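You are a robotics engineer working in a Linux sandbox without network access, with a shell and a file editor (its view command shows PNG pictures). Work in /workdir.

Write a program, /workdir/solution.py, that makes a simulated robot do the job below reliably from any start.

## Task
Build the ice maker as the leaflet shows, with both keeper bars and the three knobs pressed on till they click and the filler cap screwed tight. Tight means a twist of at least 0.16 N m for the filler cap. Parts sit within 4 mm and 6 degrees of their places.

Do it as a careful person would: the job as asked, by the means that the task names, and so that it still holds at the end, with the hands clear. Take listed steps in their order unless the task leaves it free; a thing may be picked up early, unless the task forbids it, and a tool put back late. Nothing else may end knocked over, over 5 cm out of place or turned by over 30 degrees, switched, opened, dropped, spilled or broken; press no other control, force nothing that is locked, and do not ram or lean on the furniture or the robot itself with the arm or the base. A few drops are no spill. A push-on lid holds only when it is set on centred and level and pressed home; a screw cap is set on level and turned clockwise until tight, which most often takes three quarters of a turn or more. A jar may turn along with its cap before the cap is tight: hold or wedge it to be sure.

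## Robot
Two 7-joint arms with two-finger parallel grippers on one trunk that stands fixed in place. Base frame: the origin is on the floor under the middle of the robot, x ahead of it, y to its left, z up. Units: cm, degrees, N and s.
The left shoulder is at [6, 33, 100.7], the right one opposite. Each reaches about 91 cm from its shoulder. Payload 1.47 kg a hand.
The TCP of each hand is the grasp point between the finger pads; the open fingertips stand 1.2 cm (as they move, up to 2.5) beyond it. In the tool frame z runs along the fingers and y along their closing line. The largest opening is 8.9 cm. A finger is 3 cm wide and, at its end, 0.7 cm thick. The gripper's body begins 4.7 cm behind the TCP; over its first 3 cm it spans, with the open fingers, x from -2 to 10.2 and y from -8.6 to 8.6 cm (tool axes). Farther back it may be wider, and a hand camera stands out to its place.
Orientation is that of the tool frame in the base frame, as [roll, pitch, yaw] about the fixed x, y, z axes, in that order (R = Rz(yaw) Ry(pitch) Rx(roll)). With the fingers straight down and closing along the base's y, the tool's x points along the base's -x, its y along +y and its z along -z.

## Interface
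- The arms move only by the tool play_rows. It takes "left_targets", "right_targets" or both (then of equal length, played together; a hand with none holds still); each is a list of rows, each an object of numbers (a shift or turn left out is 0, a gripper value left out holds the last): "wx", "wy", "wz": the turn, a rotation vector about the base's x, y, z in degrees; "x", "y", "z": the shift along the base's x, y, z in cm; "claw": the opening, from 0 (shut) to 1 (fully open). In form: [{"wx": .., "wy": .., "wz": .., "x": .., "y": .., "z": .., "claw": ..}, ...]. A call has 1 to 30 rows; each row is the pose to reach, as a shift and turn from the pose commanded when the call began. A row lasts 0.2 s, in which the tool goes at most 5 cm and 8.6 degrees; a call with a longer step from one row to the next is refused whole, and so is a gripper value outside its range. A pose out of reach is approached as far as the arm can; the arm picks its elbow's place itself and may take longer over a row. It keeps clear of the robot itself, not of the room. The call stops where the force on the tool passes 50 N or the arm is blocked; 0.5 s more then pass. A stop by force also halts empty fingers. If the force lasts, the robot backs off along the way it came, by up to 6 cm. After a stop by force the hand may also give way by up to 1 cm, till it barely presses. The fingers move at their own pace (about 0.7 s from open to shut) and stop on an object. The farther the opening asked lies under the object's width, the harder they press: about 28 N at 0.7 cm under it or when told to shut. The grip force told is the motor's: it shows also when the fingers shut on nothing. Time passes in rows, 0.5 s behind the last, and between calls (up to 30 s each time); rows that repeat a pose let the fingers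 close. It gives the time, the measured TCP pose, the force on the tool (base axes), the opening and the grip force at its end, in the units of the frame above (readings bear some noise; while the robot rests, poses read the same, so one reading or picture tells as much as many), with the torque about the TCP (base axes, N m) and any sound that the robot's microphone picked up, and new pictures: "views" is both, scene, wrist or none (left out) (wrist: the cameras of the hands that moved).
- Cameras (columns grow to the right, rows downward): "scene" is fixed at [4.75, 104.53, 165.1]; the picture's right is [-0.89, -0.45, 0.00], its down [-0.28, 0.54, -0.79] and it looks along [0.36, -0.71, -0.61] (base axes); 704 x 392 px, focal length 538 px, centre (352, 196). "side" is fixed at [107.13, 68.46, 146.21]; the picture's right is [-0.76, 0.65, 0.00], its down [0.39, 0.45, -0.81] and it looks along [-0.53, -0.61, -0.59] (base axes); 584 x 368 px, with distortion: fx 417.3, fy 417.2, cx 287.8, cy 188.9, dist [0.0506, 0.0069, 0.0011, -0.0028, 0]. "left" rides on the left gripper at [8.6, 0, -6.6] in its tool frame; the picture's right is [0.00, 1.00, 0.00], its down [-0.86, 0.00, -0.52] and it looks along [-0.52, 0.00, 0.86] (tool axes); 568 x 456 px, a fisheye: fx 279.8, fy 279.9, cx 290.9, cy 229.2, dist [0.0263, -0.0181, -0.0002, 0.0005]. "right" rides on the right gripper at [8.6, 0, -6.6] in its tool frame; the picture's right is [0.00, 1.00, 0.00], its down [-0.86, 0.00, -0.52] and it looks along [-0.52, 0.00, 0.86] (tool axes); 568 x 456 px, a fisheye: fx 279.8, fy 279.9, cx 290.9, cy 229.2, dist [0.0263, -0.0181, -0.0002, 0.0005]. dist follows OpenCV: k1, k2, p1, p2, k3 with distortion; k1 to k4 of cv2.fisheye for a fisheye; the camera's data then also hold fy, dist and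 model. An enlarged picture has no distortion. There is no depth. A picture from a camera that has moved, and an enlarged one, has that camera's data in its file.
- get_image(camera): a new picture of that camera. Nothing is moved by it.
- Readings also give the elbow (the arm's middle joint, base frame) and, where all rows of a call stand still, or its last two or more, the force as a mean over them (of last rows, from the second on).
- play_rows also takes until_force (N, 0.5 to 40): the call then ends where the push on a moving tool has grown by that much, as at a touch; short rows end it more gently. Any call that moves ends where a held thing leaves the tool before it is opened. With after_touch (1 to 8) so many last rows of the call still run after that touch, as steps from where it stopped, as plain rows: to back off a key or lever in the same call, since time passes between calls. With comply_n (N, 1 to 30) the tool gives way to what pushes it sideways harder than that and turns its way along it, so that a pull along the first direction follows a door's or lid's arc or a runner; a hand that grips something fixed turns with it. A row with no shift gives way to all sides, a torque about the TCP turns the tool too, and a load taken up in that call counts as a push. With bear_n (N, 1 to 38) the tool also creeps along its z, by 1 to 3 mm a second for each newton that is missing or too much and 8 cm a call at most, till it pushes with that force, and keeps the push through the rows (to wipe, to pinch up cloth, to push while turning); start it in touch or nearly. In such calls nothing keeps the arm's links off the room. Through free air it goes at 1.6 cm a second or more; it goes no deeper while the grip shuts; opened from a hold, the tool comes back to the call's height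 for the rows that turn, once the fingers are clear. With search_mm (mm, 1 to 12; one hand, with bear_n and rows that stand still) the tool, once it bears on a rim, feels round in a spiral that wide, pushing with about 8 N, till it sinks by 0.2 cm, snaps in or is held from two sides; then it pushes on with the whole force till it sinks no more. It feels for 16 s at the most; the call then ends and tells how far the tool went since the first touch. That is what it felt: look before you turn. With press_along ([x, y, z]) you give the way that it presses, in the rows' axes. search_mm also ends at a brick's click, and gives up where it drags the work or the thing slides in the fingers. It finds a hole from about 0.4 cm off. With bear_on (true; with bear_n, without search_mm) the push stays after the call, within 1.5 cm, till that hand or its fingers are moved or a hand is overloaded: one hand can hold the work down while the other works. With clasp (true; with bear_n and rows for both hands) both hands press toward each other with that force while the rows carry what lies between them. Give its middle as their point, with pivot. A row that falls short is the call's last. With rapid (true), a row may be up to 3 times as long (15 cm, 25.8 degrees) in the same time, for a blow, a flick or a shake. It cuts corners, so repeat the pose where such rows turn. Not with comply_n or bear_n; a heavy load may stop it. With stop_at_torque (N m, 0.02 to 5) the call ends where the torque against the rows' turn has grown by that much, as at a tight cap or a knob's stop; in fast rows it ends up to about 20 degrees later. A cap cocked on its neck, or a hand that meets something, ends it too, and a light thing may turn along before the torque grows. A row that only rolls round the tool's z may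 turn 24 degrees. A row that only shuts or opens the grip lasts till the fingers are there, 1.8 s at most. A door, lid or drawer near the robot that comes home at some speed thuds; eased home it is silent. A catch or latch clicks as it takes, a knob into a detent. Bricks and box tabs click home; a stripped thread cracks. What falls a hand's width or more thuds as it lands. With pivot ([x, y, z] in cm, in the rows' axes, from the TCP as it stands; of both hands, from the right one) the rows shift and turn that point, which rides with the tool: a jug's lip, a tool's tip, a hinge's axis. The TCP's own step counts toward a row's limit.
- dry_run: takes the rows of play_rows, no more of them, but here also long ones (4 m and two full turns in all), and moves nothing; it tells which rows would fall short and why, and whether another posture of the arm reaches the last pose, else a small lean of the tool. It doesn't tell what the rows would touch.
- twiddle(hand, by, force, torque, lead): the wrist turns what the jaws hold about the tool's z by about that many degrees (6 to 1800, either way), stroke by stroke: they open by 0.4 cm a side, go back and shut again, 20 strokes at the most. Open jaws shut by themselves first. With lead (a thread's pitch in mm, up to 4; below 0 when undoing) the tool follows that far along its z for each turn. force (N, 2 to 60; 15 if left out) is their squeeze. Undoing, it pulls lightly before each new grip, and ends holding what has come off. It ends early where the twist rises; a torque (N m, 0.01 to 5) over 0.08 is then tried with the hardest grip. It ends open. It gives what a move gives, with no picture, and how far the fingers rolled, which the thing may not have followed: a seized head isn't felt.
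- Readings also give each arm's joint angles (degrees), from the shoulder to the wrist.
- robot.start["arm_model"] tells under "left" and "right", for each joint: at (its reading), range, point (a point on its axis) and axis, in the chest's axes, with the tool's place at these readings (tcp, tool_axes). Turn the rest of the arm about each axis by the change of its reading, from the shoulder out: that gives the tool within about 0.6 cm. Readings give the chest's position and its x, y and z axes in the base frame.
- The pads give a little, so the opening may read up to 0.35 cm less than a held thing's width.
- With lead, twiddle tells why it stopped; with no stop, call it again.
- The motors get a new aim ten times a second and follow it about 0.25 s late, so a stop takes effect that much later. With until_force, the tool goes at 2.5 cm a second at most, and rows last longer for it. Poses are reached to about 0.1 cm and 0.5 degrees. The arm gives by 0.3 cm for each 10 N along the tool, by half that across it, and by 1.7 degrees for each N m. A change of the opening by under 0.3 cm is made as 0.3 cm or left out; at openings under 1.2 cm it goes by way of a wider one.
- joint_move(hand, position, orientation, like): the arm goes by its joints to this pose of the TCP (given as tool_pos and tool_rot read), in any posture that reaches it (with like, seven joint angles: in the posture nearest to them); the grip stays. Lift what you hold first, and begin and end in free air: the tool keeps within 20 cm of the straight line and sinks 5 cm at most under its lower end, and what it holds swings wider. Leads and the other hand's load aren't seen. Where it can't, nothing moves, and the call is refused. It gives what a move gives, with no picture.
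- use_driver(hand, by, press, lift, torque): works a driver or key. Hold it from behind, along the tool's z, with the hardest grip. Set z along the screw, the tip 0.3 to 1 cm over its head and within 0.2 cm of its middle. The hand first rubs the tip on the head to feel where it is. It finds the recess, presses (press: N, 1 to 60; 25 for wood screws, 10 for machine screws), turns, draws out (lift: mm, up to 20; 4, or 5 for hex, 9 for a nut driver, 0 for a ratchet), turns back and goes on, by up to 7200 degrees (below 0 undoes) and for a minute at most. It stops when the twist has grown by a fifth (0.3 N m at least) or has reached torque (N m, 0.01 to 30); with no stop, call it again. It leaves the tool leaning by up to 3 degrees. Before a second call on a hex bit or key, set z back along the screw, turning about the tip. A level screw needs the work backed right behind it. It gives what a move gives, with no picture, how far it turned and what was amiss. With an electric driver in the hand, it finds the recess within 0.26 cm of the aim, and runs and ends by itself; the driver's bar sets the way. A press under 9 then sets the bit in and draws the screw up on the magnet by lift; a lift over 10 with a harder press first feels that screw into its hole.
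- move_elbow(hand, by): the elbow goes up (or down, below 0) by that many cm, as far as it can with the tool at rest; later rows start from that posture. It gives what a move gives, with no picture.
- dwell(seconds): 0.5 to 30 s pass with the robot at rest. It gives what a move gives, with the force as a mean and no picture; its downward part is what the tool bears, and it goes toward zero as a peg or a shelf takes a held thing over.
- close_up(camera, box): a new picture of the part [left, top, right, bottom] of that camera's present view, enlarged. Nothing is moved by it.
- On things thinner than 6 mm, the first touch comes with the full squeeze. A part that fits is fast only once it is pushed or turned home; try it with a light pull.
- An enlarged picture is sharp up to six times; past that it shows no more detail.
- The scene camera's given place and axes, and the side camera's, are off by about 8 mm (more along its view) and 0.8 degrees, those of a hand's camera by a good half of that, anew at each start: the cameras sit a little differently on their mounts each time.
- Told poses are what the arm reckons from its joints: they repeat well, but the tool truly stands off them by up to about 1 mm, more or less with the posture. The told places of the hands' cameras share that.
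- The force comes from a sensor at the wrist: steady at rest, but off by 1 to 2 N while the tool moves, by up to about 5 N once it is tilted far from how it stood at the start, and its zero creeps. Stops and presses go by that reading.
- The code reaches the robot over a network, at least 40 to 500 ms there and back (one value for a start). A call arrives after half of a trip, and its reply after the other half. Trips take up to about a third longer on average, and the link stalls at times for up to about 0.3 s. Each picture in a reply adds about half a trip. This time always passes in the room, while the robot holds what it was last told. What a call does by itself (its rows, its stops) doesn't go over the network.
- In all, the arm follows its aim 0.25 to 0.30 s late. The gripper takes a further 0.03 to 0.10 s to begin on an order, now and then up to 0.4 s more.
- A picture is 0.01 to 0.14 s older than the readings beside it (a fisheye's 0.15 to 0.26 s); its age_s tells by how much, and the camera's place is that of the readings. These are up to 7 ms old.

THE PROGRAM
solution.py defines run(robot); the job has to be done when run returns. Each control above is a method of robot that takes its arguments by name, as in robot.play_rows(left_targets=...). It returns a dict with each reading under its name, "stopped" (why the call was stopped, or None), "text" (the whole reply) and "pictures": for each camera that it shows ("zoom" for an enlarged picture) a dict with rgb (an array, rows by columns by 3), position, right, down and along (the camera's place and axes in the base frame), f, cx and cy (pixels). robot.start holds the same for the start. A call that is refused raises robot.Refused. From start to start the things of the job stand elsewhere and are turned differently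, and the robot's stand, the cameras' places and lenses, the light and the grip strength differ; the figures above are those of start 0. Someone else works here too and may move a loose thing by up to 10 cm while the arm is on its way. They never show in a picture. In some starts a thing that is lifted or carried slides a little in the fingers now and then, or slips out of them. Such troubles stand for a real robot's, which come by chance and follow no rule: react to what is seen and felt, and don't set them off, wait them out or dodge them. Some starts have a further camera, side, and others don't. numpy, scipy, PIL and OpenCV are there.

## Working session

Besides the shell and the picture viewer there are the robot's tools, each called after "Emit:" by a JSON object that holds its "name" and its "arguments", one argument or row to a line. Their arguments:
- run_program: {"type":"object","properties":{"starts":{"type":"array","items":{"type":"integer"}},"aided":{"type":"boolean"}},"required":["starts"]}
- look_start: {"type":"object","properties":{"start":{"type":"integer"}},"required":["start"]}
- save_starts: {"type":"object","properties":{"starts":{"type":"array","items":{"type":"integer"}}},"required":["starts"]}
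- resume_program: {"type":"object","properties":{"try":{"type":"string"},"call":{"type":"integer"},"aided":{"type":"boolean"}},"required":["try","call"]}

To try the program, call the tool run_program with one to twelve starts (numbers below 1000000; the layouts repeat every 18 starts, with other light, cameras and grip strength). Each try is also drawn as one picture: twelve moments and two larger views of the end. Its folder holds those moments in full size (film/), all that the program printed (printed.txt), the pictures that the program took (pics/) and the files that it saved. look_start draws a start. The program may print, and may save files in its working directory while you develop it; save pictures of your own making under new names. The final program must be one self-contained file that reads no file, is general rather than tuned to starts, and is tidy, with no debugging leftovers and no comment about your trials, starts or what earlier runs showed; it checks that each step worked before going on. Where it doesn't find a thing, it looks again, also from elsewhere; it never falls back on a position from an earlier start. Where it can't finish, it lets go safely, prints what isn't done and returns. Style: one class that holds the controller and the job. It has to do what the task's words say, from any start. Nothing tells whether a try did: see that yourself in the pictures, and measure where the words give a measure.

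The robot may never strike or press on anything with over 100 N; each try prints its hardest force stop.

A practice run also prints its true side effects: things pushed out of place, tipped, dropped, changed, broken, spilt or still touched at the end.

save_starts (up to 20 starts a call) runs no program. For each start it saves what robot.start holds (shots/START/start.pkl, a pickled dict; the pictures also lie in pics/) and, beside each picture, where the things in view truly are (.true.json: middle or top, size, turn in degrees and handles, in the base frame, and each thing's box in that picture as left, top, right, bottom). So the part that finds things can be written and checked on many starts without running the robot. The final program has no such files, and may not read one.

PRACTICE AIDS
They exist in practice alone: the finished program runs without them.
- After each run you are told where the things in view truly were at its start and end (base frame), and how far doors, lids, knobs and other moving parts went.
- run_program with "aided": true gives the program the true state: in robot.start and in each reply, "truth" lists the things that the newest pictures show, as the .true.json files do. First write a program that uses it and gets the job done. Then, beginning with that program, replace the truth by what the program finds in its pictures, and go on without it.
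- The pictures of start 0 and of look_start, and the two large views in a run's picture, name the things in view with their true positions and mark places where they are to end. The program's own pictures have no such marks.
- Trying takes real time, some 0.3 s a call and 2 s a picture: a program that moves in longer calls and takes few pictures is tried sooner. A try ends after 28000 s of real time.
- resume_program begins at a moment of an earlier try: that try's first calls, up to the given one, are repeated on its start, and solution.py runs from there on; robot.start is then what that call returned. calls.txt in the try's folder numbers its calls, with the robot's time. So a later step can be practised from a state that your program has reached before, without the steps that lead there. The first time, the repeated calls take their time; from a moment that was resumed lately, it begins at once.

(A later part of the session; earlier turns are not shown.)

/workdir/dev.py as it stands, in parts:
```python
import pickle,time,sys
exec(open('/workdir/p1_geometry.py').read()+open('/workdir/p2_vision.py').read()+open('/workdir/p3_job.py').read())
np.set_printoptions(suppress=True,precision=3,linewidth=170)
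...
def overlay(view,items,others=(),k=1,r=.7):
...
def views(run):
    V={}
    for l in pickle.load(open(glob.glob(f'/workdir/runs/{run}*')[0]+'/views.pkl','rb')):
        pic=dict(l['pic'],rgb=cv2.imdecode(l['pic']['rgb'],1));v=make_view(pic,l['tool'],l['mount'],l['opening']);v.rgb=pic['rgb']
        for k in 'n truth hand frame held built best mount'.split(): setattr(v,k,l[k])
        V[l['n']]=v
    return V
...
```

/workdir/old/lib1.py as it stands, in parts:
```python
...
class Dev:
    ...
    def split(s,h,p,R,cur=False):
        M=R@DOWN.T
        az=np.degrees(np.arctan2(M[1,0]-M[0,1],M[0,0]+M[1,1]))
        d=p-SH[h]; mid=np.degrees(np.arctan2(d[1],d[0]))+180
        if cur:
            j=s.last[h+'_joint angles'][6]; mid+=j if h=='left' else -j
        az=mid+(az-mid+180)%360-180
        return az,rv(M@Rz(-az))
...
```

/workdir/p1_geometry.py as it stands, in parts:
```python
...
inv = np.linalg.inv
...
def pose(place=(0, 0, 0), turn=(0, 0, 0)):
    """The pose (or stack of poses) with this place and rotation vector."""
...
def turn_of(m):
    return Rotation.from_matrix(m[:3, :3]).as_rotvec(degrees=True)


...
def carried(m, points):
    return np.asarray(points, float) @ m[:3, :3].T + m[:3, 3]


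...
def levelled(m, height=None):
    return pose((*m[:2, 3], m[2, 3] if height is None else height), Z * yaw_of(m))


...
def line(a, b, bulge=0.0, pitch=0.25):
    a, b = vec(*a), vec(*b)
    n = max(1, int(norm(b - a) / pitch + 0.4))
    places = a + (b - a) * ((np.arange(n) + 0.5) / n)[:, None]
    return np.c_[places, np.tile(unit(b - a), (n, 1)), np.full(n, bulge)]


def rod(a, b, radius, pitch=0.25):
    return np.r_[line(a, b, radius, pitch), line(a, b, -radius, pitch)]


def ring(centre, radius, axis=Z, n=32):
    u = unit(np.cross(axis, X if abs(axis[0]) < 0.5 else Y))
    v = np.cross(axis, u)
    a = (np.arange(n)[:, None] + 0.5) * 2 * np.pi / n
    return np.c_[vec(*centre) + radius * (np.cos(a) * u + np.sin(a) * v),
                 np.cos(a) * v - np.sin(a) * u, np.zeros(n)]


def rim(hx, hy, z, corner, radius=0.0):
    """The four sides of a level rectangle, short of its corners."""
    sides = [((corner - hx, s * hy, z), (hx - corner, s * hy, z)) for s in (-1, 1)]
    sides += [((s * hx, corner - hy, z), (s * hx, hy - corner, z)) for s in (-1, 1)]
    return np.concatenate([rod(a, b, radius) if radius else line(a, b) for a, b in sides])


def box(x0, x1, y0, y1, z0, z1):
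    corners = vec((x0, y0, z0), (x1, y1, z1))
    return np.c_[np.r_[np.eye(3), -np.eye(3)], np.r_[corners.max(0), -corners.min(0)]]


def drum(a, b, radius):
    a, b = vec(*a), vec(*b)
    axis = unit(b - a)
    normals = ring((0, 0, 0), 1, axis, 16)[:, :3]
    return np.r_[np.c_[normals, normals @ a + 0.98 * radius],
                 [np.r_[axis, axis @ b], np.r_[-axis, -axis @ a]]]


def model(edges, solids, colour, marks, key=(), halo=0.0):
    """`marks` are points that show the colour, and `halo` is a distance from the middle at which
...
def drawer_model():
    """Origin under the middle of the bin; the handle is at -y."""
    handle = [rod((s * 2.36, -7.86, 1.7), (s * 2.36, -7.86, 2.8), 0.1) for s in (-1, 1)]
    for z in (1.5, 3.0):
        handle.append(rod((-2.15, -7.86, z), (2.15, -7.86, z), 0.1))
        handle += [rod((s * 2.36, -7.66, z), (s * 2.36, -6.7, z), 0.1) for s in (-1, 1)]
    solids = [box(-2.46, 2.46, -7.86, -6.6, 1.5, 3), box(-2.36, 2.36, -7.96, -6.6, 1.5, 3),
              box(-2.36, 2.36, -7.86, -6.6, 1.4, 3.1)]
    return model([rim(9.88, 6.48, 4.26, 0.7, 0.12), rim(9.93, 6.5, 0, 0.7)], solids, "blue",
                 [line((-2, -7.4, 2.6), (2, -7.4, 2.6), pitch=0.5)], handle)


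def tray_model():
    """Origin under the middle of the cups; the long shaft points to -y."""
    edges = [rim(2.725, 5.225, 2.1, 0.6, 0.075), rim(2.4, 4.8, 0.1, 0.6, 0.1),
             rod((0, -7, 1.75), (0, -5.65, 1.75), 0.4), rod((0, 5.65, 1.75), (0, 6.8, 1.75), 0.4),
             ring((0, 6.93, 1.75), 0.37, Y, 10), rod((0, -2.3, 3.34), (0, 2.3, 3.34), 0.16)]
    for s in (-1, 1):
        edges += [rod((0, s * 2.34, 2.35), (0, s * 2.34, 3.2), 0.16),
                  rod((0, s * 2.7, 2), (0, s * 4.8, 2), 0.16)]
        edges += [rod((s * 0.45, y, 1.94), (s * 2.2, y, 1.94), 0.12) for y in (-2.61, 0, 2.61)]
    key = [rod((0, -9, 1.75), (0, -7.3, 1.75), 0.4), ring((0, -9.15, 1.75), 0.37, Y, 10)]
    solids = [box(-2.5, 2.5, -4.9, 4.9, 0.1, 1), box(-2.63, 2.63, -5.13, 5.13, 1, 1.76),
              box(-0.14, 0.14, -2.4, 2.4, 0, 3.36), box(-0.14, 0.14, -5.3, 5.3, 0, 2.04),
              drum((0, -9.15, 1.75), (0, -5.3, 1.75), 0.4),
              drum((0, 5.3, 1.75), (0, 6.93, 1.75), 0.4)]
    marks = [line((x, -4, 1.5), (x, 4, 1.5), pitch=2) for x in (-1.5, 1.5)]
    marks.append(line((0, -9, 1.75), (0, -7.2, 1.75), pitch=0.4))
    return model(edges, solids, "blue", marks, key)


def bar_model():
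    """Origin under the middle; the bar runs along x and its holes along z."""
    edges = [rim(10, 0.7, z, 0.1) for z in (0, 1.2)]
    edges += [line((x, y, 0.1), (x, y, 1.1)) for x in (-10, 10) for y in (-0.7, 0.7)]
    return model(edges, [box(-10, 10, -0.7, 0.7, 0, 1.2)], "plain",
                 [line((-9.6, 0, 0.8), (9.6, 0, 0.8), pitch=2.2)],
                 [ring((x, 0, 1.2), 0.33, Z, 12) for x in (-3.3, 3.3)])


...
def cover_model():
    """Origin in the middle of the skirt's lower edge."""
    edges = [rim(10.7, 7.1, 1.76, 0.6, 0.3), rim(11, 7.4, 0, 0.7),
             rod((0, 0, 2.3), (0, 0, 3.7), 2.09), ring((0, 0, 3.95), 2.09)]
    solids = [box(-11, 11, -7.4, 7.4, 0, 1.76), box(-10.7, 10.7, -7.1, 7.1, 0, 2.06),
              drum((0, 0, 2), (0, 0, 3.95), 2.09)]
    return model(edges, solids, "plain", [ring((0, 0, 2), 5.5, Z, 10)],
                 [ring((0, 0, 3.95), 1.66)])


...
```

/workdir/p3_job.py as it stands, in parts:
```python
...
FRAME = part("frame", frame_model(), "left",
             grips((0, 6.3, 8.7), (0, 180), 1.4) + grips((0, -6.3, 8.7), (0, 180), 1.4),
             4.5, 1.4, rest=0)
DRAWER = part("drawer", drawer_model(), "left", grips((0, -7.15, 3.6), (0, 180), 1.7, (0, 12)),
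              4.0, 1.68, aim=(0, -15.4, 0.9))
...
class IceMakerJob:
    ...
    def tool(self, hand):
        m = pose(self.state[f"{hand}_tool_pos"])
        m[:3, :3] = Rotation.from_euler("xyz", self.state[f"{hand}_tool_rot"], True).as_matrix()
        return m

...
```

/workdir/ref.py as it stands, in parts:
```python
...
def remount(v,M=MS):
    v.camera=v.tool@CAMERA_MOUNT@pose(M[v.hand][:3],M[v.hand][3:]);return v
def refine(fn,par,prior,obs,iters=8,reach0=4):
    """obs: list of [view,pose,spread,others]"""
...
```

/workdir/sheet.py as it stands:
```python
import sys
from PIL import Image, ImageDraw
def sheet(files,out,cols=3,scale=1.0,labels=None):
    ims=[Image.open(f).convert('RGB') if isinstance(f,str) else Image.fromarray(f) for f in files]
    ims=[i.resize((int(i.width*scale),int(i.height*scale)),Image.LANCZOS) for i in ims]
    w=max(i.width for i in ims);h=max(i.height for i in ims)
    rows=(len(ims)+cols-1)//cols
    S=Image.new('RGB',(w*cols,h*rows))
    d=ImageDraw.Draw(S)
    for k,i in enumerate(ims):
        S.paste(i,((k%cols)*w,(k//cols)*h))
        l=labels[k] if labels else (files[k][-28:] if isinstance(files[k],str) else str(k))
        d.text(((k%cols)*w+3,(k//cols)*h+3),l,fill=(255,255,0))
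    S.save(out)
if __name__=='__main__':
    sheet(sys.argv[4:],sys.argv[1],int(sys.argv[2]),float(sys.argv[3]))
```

View /workdir/v/a.png

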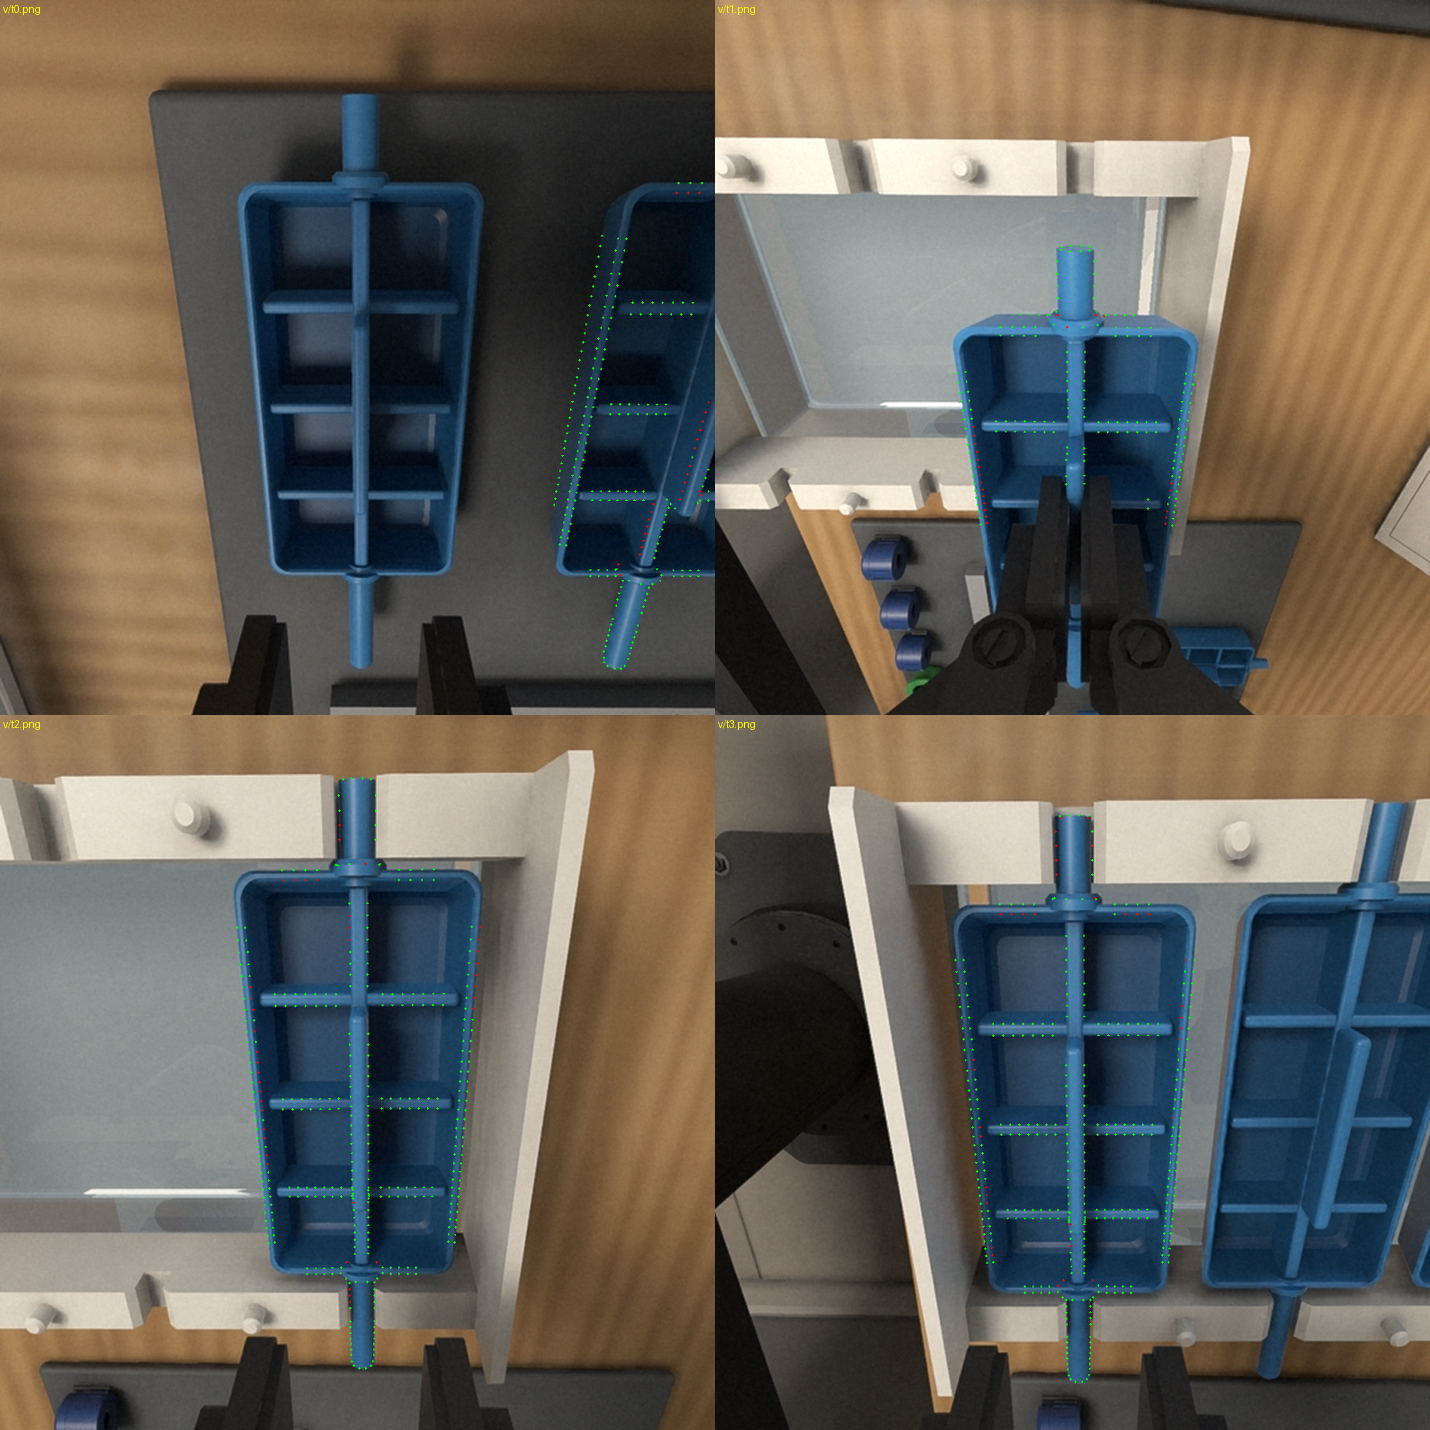

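```bash
cd /workdir && python - <<'E'
import re
s=open('p1_geometry.py').read()
a=s.index('def tray_model');b=s.index('def bar_model')
s=s[:a]+'''def tray_model():
    """Origin under the middle of the cups; the long shaft points to -y."""
    lip = rim(2.715, 5.22, 2.12, 0.7, 0.095)
    edges = [lip[abs(lip[:, 0]) > 0.8], rim(2.35, 4.8, 0.05, 0.6, 0.1),
             rod((0, -7, 1.77), (0, -5.75, 1.77), 0.4), rod((0, 5.75, 1.77), (0, 6.8, 1.77), 0.4),
             ring((0, 6.92, 1.77), 0.37, Y, 10), rod((0, -2.2, 3.32), (0, 2.2, 3.32), 0.21)]
    for s in (-1, 1):
        edges += [rod((0, s * 2.3, 2.35), (0, s * 2.3, 3.15), 0.21),
                  rod((0, s * 2.8, 1.98), (0, s * 4.8, 1.98), 0.21),
                  ring((0, s * 5.42, 1.77), 0.68, Y, 12)]
        edges += [rod((s * 0.45, y, 1.95), (s * 2.2, y, 1.95), 0.13) for y in (-2.6, 0, 2.6)]
    key = [rod((0, -9, 1.77), (0, -7.3, 1.77), 0.4), ring((0, -9.18, 1.77), 0.37, Y, 10)]
    solids = [box(-2.5, 2.5, -4.9, 4.9, 0.1, 1), box(-2.63, 2.63, -5.13, 5.13, 1, 1.76),
              box(-0.17, 0.17, -2.4, 2.4, 0, 3.36), box(-0.17, 0.17, -5.3, 5.3, 0, 2),
              drum((0, -9.18, 1.77), (0, -5.3, 1.77), 0.4),
              drum((0, 5.3, 1.77), (0, 6.92, 1.77), 0.4)]
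    marks = [line((x, -4, 1.5), (x, 4, 1.5), pitch=2) for x in (-1.5, 1.5)]
    marks.append(line((0, -9, 1.77), (0, -7.2, 1.77), pitch=0.4))
    return model(edges, solids, "blue", marks, key)


'''+s[b:]
open('p1_geometry.py','w').write(s)
E
cat > t2.py <<'E'
exec(open('ref.py').read())
V={n:remount(v) for n,v in views('015').items()}
m=pose((40.7,43.5,74.81),Z*98.1)
F=pose((57.5,8.47,74.01),Z*-89.5)
for i,(n,m,o) in enumerate(((9,m,()),(15,V[15].best['drawer'],()),(19,F@pose(Z*.5),[(FRAME.shape,F)]),(10,m,()))):
    cv2.imwrite('v/t%d.png'%i,overlay(V[n],[(DRAWER.shape,m)],o,k=1.4,r=.9))
E
python t2.py && python sheet.py v/a.png 2 0.9 v/t[0-3].png
```

```text
(no output)
```

View /workdir/v/a.png

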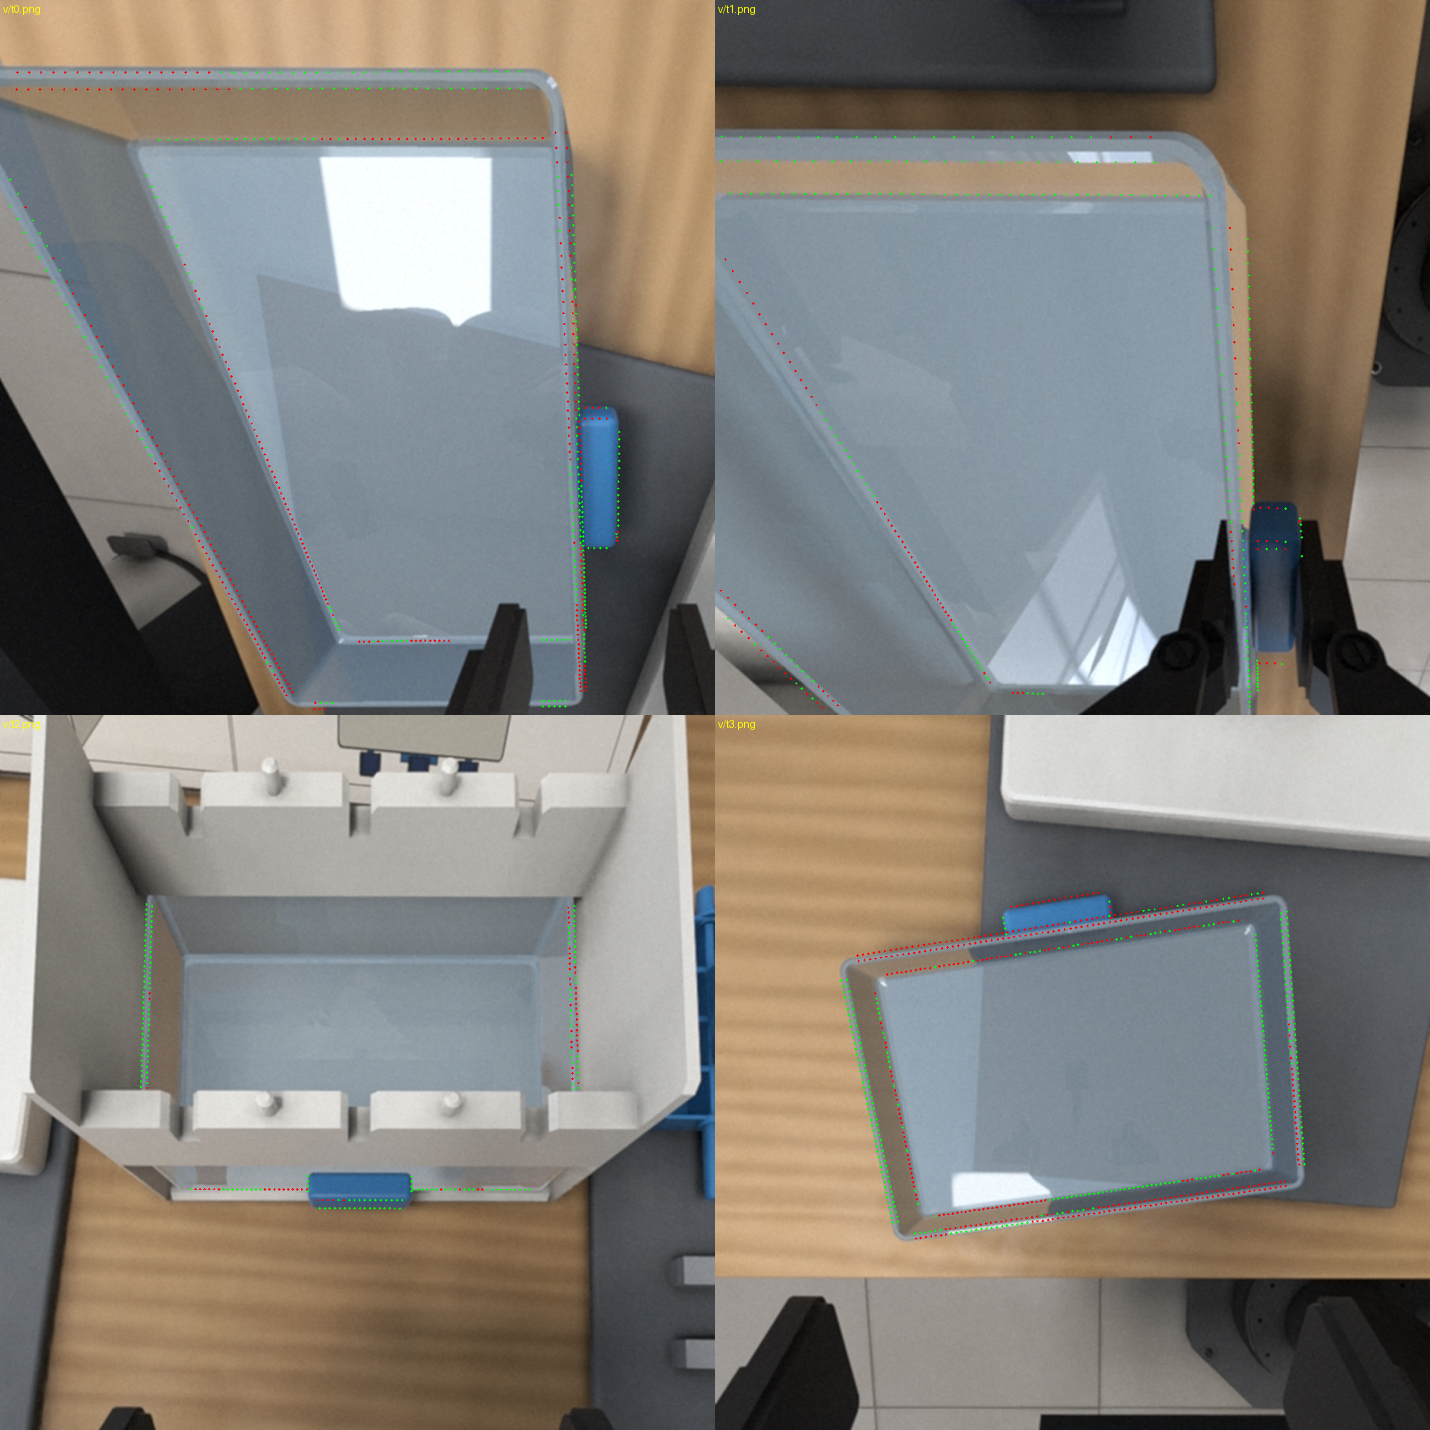

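```bash
cd /workdir && cat > t2.py <<'E'
exec(open('ref.py').read())
V={n:remount(v) for n,v in views('015').items()}
def drawer(hx,hy,zr,rr,bx,by,bz,ax,ay,az0,az1,ar):
    handle = [rod((s * ax, ay, 1.75), (s * ax, ay, 2.65), ar) for s in (-1, 1)]
    for z in (az0, az1):
        handle.append(rod((-2.1, ay, z), (2.1, ay, z), ar))
        handle += [rod((s * ax, -7.6, z), (s * ax, -6.75, z), ar) for s in (-1, 1)]
    solids = [box(-ax-ar, ax+ar, ay, -6.6, az0, az1), box(-ax, ax, ay-ar, -6.6, az0, az1), box(-ax, ax, ay, -6.6, az0-ar, az1+ar)]
    return model([rim(hx, hy, zr, 0.8, rr), rim(bx, by, bz, 0.8)], solids, "blue",[np.zeros((1,3))], handle)
par=dict(hx=9.87,hy=6.47,zr=4.27,rr=.13,bx=9.9,by=6.5,bz=.0,ax=2.3,ay=-7.8,az0=1.6,az1=2.8,ar=.2)
m=pose((40.62,43.5,74.81),Z*98.1)
F=pose((57.5,8.47,74.01),Z*-89.5)
obs=[[V[n],m,(.05,.05,.005,.01,.01,.5),()] for n in (3,9,10,11,12,13)]
obs+=[[V[n],levelled(V[n].best['drawer']),(.1,.1,.1,.5,.5,.5),()] for n in (14,15,16)]
obs+=[[V[19],F@pose(Z*.5),(.1,.2,.02,.01,.01,.3),[(FRAME.shape,F)]]]
sh,ps=refine(drawer,par,{},obs,14,6)
ims=[overlay(o[0],[(sh,m)],o[3],k=1.4,r=.9) for o,m in zip(obs,ps)]
for i,j in enumerate((1,7,9,2)): cv2.imwrite('v/t%d.png'%i,ims[j])
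E
python t2.py && python sheet.py v/a.png 2 0.9 v/t[0-3].png
```

```text
{'hx': (9.865, 0.004), 'hy': (6.466, 0.003), 'zr': (4.272, 0.007), 'rr': (0.117, 0.0), 'bx': (9.851, 0.004), 'by': (6.458, 0.003), 'bz': (0.074, 0.01), 'ax': (2.482, 0.005), 'ay': (-8.002, 0.004), 'az0': (1.126, 0.017), 'az1': (2.949, 0.012), 'ar': (0.0, 0.002)}
3 [40.62 43.52 74.82] [-0.  -0.  97.8] a0.82
9 [40.62 43.52 74.81] [-0.   0.  97.7] a0.87
10 [40.56 43.48 74.81] [-0.   0.  97.8] a0.85
11 [40.61 43.49 74.8 ] [-0.   0.  97.8] a0.85
12 [40.56 43.48 74.8 ] [ 0.   0.  97.8] a0.85
13 [40.61 43.54 74.82] [-0.   0.  97.7] a0.86
14 [39.33  8.95 75.69] [ -1.8   1.2 -90.2] a0.78
15 [39.22  7.93 75.43] [ -1.3   0.  -89.7] a0.70
16 [39.25  8.05 75.55] [ -1.   -0.7 -89.2] a0.73
19 [57.67  8.48 74.46] [ -0.    0.  -89.5] a0.92
```

View /workdir/v/a.png

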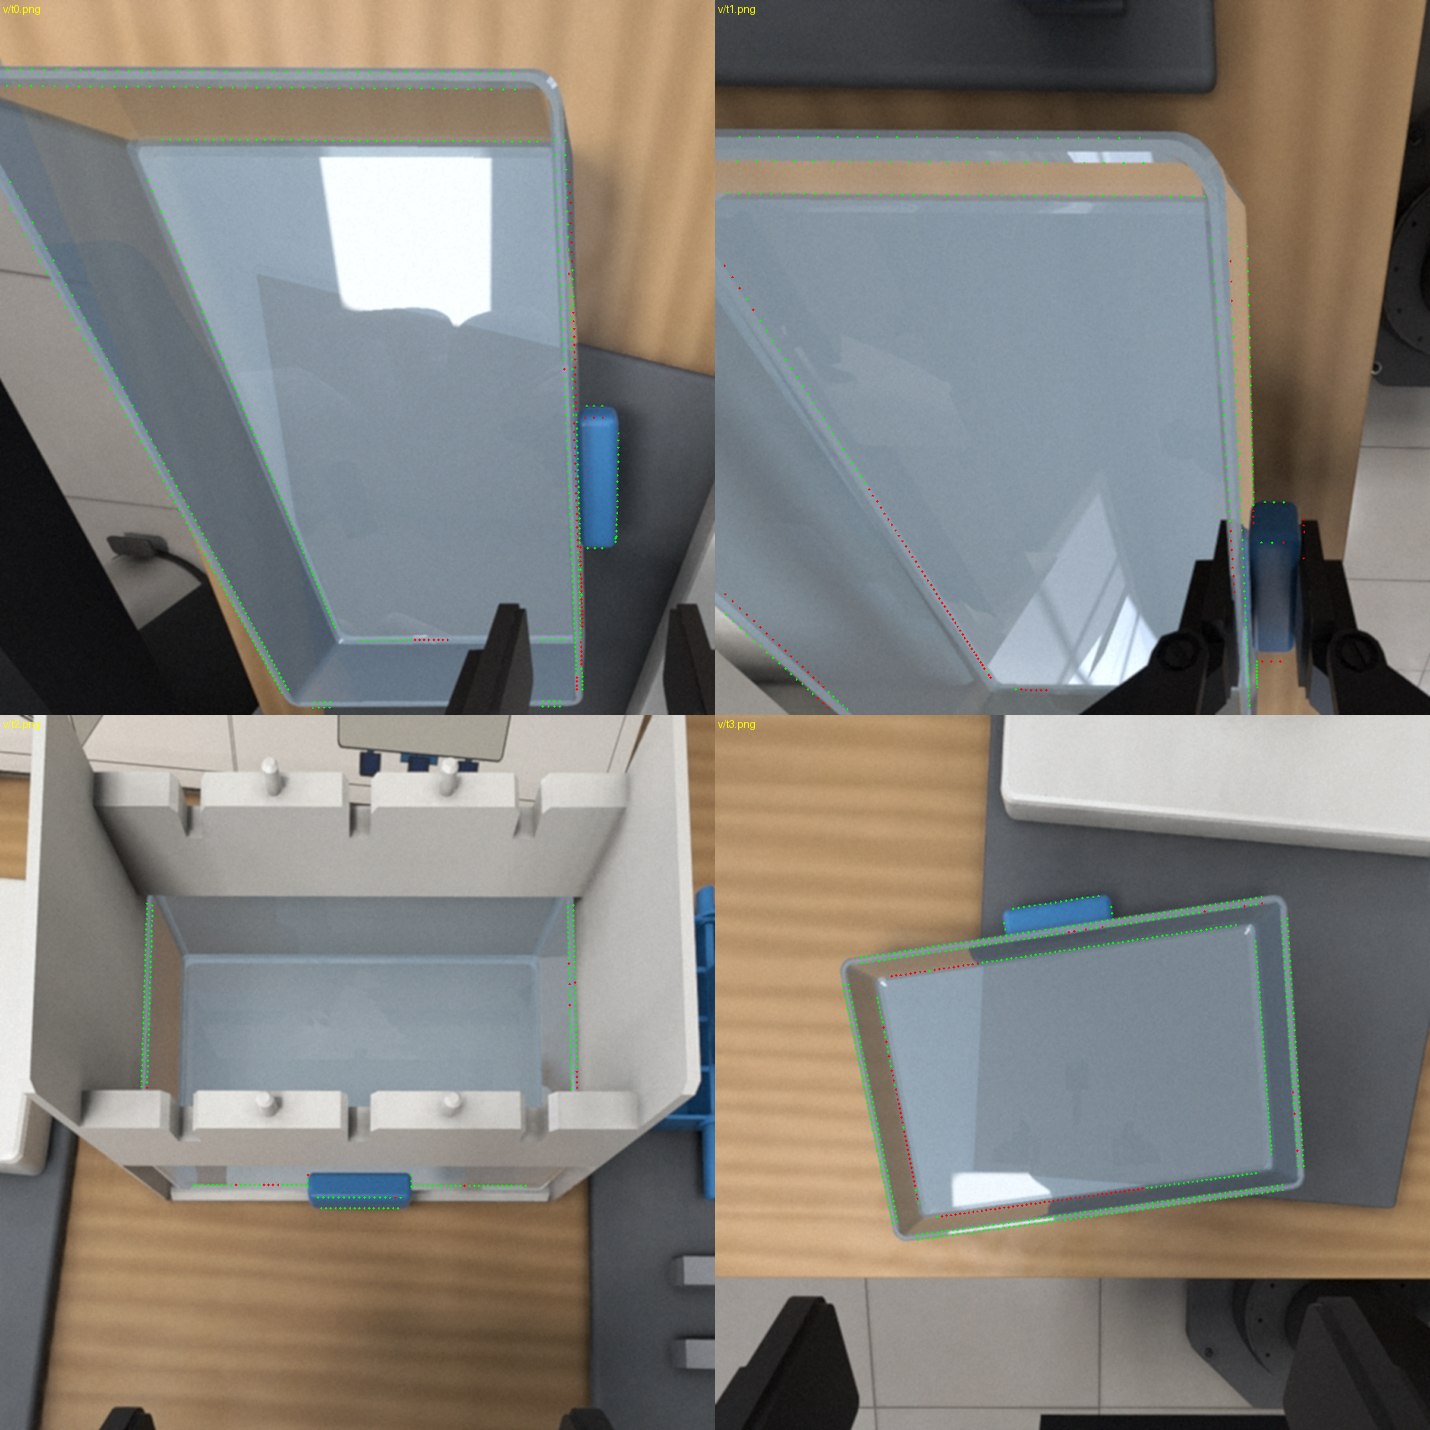

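```bash
cd /workdir && python - <<'E'
s=open('p1_geometry.py').read()
a=s.index('def rim(');b=s.index('def box(')
s=s[:a]+'''def rim(hx, hy, z, corner, bulges=(0,)):
    """The four sides of a level rectangle, short of its corners. A bulge above 0 is outward."""
    sides = [((s * hx, s * (corner - hy), z), (s * hx, s * (hy - corner), z)) for s in (-1, 1)]
    sides += [((s * (hx - corner), s * hy, z), (s * (corner - hx), s * hy, z)) for s in (-1, 1)]
    return np.concatenate([line(a, b, bulge) for a, b in sides for bulge in bulges])


'''+s[b:]
s=s.replace('rim(2.715, 5.22, 2.12, 0.7, 0.095)','rim(2.715, 5.22, 2.12, 0.7, (0.095, -0.095))').replace('rim(2.35, 4.8, 0.05, 0.6, 0.1)','rim(2.35, 4.8, 0.05, 0.6, (0.1,))')
s=s.replace('rim(10.7, 7.1, 1.76, 0.6, 0.3)','rim(10.7, 7.1, 1.76, 0.6, (0.3,))').replace('rim(9.88, 6.48, 4.26, 0.7, 0.12)','rim(9.88, 6.48, 4.26, 0.7, (0.12, -0.12))')
open('p1_geometry.py','w').write(s)
E
cat > t2.py <<'E'
exec(open('ref.py').read())
V={n:remount(v) for n,v in views('015').items()}
for n in (14,15,16,17,18,19): print(n,V[n].tool[:3,3],[(t['name'].split()[-1],t['centre'],t['yaw'],t['tilt']) for t in V[n].truth if t['name'].split()[-1] in('drawer','frame')])
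def drawer(hx,hy,zr,rr,ri,bx,by,bz,br,ax,ay,az0,az1):
    ar=.1
    handle = [rod((s * ax, ay, 1.6), (s * ax, ay, 2.6), ar) for s in (-1, 1)]
    for z in (az0, az1):
        handle.append(rod((-2.1, ay, z), (2.1, ay, z), ar))
        handle += [rod((s * ax, -7.6, z), (s * ax, -6.75, z), ar) for s in (-1, 1)]
    solids = [box(-ax-ar, ax+ar, ay, -6.6, az0, az1), box(-ax, ax, ay-ar, -6.6, az0, az1), box(-ax, ax, ay, -6.6, az0-ar, az1+ar)]
    return model([rim(hx, hy, zr, 0.8, (rr,-ri)), rim(bx, by, bz, 0.8,(br,))], solids, "blue",[np.zeros((1,3))], handle)
par=dict(hx=9.87,hy=6.47,zr=4.27,rr=.125,ri=.125,bx=9.8,by=6.4,bz=.12,br=.1,ax=2.39,ay=-7.9,az0=1.35,az1=2.87)
m=pose((40.6,43.5,74.81),Z*97.8)
F=pose((57.5,8.47,74.01),Z*-89.5)
obs=[[V[n],m,(.05,.05,.005,.01,.01,.5),()] for n in (3,9,10,11,12,13)]
src=inv(V[13].tool)
obs+=[[V[n],V[n].tool@V[14].held[1],(.1,.1,.1,1,1,.5),()] for n in (14,15,16)]
obs+=[[V[19],F@pose((0,.1,.5)),(.1,.2,.02,.01,.01,.3),[(FRAME.shape,F)]]]
sh,ps=refine(drawer,par,{},obs,16,7)
print('held0',V[14].held[1][:3,3],turn_of(V[14].held[1]))
for o,m in zip(obs[6:9],ps[6:9]): h=inv(o[0].tool)@m;print(h[:3,3],turn_of(h@pose(turn=X*180)),carried(m,(0,-.7,2.2)))
ims=[overlay(o[0],[(sh,m)],o[3],k=1.4,r=.9) for o,m in zip(obs,ps)]
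for i,j in enumerate((7,8)): cv2.imwrite('v/t%d.png'%i,ims[j])
E
python t2.py && python sheet.py v/a.png 2 0.9 v/t[0-1].png
```

```text
14 [32.36  8.87 79.  ] [('frame', [54.9, 8.8, 80.0], -90.0, 0), ('drawer', [38.8, 8.9, 77.5], -90.0, 1)]
15 [32.15  7.86 78.78] [('frame', [54.9, 8.8, 80.0], -90.0, 0), ('drawer', [38.6, 7.9, 77.5], -89.0, 2)]
16 [32.15  7.92 78.81] [('frame', [54.9, 8.8, 80.0], -90.0, 0), ('drawer', [38.6, 8.0, 77.6], -89.0, 2)]
17 [37.23  7.88 90.3 ] [('frame', [56.6, 8.5, 80.0], -89.0, 0), ('drawer', [44.7, 8.0, 76.5], -88.0, 3)]
18 [38.96  8.26 90.34] [('frame', [57.0, 8.5, 80.0], -89.0, 0), ('drawer', [56.3, 8.5, 76.7], -89.0, 0)]
19 [39.39  8.26 90.26] [('frame', [57.5, 8.5, 80.0], -89.0, 0), ('drawer', [56.8, 8.5, 76.7], -89.0, 0)]
{'hx': (9.812, 0.022), 'hy': (6.414, 0.023), 'zr': (4.35, 0.017), 'rr': (0.168, 0.025), 'ri': (0.114, 0.025), 'bx': (8.706, 0.033), 'by': (5.449, 0.034), 'bz': (-0.317, 0.02), 'br': (1.067, 0.035), 'ax': (2.363, 0.006), 'ay': (-7.871, 0.005), 'az0': (1.213, 0.019), 'az1': (3.024, 0.014)}
3 [40.62 43.51 74.82] [-0.  -0.  97.7] a0.75
9 [40.66 43.55 74.81] [-0.   0.  97.8] a0.86
10 [40.56 43.5  74.8 ] [ 0.   0.  97.8] a0.87
11 [40.65 43.52 74.81] [-0.   0.  97.8] a0.83
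12 [40.55 43.48 74.8 ] [ 0.   0.  97.8] a0.86
13 [40.64 43.58 74.82] [-0.   0.  97.8] a0.84
14 [39.41  8.85 75.6 ] [ -1.5   0.2 -90.2] a0.92
15 [39.28  7.86 75.53] [ -1.2  -1.5 -89.7] a0.92
16 [39.32  7.97 75.64] [ -0.8  -2.2 -89.1] a0.93
19 [57.61  8.43 74.55] [  0.   -0.  -89.6] a0.71
held0 [ 0.027 -7.119  3.542] [-179.724   -0.21     0.06 ]
[ 0.03  -7.06   3.386] [-0.955  0.715  0.338] [38.754  8.881 77.814]
[ 0.029 -7.069  3.389] [-0.931  0.635  0.371] [38.576  7.918 77.725]
[ 0.03  -7.065  3.393] [-0.936  0.661  0.326] [38.584  8.032 77.829]
```

View /workdir/v/a.png

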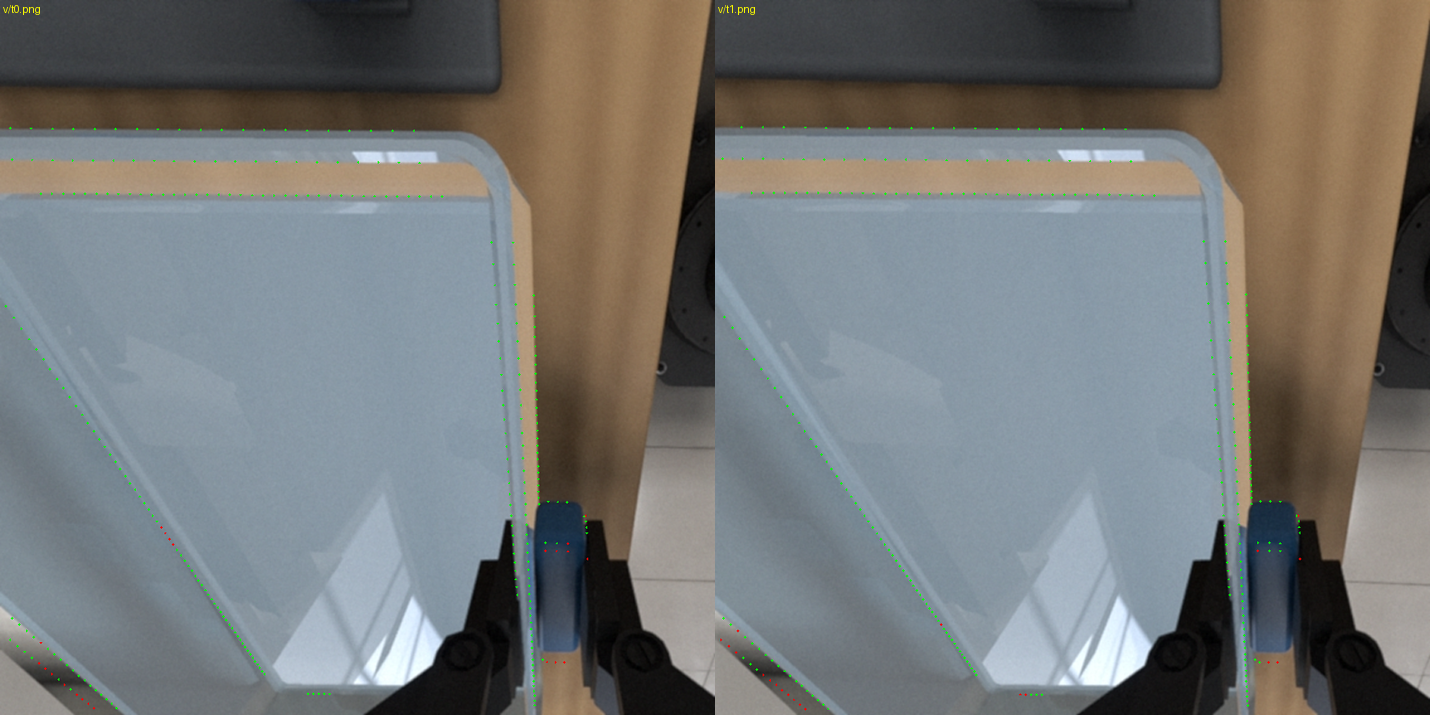

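```bash
cd /workdir && cat > t2.py <<'E'
exec(open('ref.py').read())
V={n:remount(v) for n,v in views('015').items()}
def drawer(hx,hy,zr,rr,bx,by,bz,ax,ay,az0,az1):
    ar=.1
    handle = [rod((s * ax, ay, 1.6), (s * ax, ay, 2.6), ar) for s in (-1, 1)]
    for z in (az0, az1):
        handle.append(rod((-2.1, ay, z), (2.1, ay, z), ar))
        handle += [rod((s * ax, -7.6, z), (s * ax, -6.75, z), ar) for s in (-1, 1)]
    solids = [box(-ax-ar, ax+ar, ay, -6.6, az0, az1), box(-ax, ax, ay-ar, -6.6, az0, az1), box(-ax, ax, ay, -6.6, az0-ar, az1+ar)]
    return model([rim(hx, hy, zr, 0.8, (rr,-rr)), rim(bx, by, bz, 0.8)], solids, "blue",[np.zeros((1,3))], handle)
par=dict(hx=9.875,hy=6.475,zr=4.275,rr=.125,bx=9.75,by=6.35,bz=.25,ax=2.39,ay=-7.9,az0=1.4,az1=2.9)
m=pose((40.6,43.5,74.81),Z*97.8)
h0=V[14].held[1];h=pose((0,0,2))@pose(turn=X*1.0)@pose((0,0,-2))@h0
for n in (14,15,16): print(carried(V[n].tool@h,(0,-.7,2.2)))
sh=drawer(**par)
v=V[14]
im=overlay(v,[(sh,v.tool@h)],k=2.4,r=1.2)
cv2.imwrite('v/a.png',im)
E
python t2.py
```

```text
[38.754  8.855 77.755]
[38.569  7.894 77.67 ]
[38.581  8.008 77.779]
```

View /workdir/v/a.png

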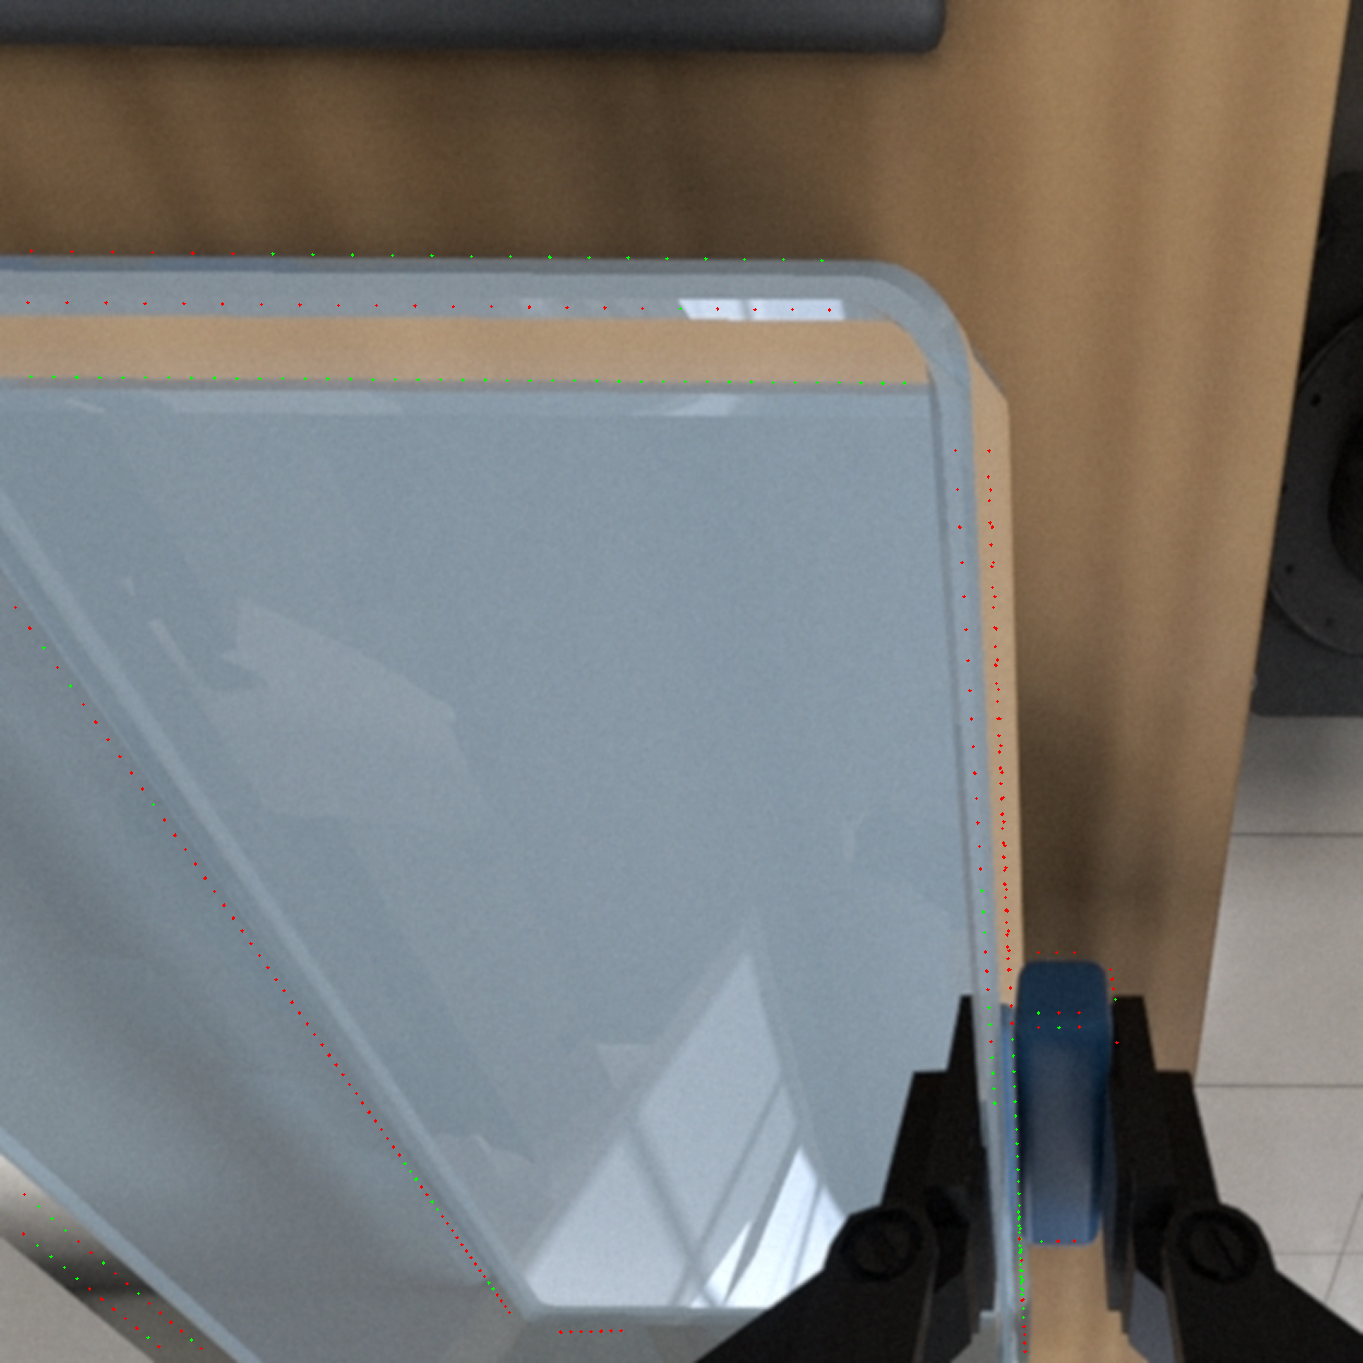

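```bash
cd /workdir && cat > t2.py <<'E'
exec(open('ref.py').read())
V={n:remount(v) for n,v in views('015').items()}
def drawer(hx,hy,zr,t,zi,bx,by,bz,ax,ay,az0,az1):
    ar=.1
    handle = [rod((s * ax, ay, 1.6), (s * ax, ay, 2.6), ar) for s in (-1, 1)]
    for z in (az0, az1):
        handle.append(rod((-2.1, ay, z), (2.1, ay, z), ar))
        handle += [rod((s * ax, -7.6, z), (s * ax, -6.75, z), ar) for s in (-1, 1)]
    solids = [box(-ax-ar, ax+ar, ay, -6.6, az0, az1), box(-ax, ax, ay-ar, -6.6, az0, az1), box(-ax, ax, ay, -6.6, az0-ar, az1+ar)]
    return model([rim(hx, hy, zr, 0.8),rim(hx-t, hy-t, zi, 0.5), rim(bx, by, bz, 0.8)], solids, "blue",[np.zeros((1,3))], handle)
par=dict(hx=10,hy=6.6,zr=4.35,t=.3,zi=4.38,bx=9.75,by=6.35,bz=.25,ax=2.39,ay=-7.9,az0=1.4,az1=2.9)
m=pose((40.6,43.5,74.81),Z*97.8)
h0=V[14].held[1];h=pose((0,0.06,2))@pose(turn=X*-1.0)@pose((0,0,-2))@h0
F=pose((57.5,8.47,74.01),Z*-89.5)
obs=[[V[n],m,(.05,.05,.005,.01,.01,.5),()] for n in (3,9,10,11,12,13)]
obs+=[[V[n],V[n].tool@h,(.1,.1,.02,.5,.5,.5),()] for n in (14,15,16)]
obs+=[[V[19],F@pose((0,.1,.5)),(.1,.2,.02,.01,.01,.3),[(FRAME.shape,F)]]]
sh,ps=refine(drawer,par,dict.fromkeys(par,.05),obs,12,5)
for o,m in zip(obs[6:9],ps[6:9]): h=inv(o[0].tool)@m;print(h[:3,3],turn_of(h@pose(turn=X*180)),carried(m,(0,-.7,2.2)))
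ims=[overlay(o[0],[(sh,m)],o[3],k=1.4,r=.9) for o,m in zip(obs,ps)]
for i,j in enumerate((1,7)): cv2.imwrite('v/t%d.png'%i,ims[j])
E
python t2.py && python sheet.py v/a.png 2 0.9 v/t[0-1].png
```

```text
{'hx': (9.981, 0.003), 'hy': (6.589, 0.003), 'zr': (4.352, 0.007), 't': (0.281, 0.001), 'zi': (4.294, 0.007), 'bx': (9.692, 0.004), 'by': (6.379, 0.003), 'bz': (0.228, 0.009), 'ax': (2.394, 0.005), 'ay': (-7.879, 0.004), 'az0': (1.38, 0.028), 'az1': (2.991, 0.013)}
3 [40.59 43.56 74.81] [ 0.  -0.  97.7] a0.81
9 [40.65 43.56 74.81] [-0.   0.  97.8] a0.84
10 [40.57 43.49 74.81] [-0.   0.  97.8] a0.85
11 [40.65 43.53 74.8 ] [-0.   0.  97.8] a0.85
12 [40.56 43.48 74.8 ] [-0.   0.  97.8] a0.83
13 [40.64 43.54 74.82] [ 0.   0.  97.7] a0.82
14 [39.48  8.78 75.32] [ -1.1  -0.1 -90.3] a0.78
15 [39.35  7.79 75.25] [ -0.9  -1.9 -89.7] a0.76
16 [39.39  7.9  75.36] [ -0.4  -2.6 -89.2] a0.74
19 [57.55  8.42 74.6 ] [  0.   -0.  -89.7] a0.70
[ 0.092 -7.131  3.665] [-0.546  0.669  0.393] [38.809  8.818 77.53 ]
[ 0.092 -7.133  3.667] [-0.494  0.661  0.406] [38.63   7.851 77.444]
[ 0.094 -7.129  3.674] [-0.47   0.637  0.391] [38.641  7.962 77.546]
```

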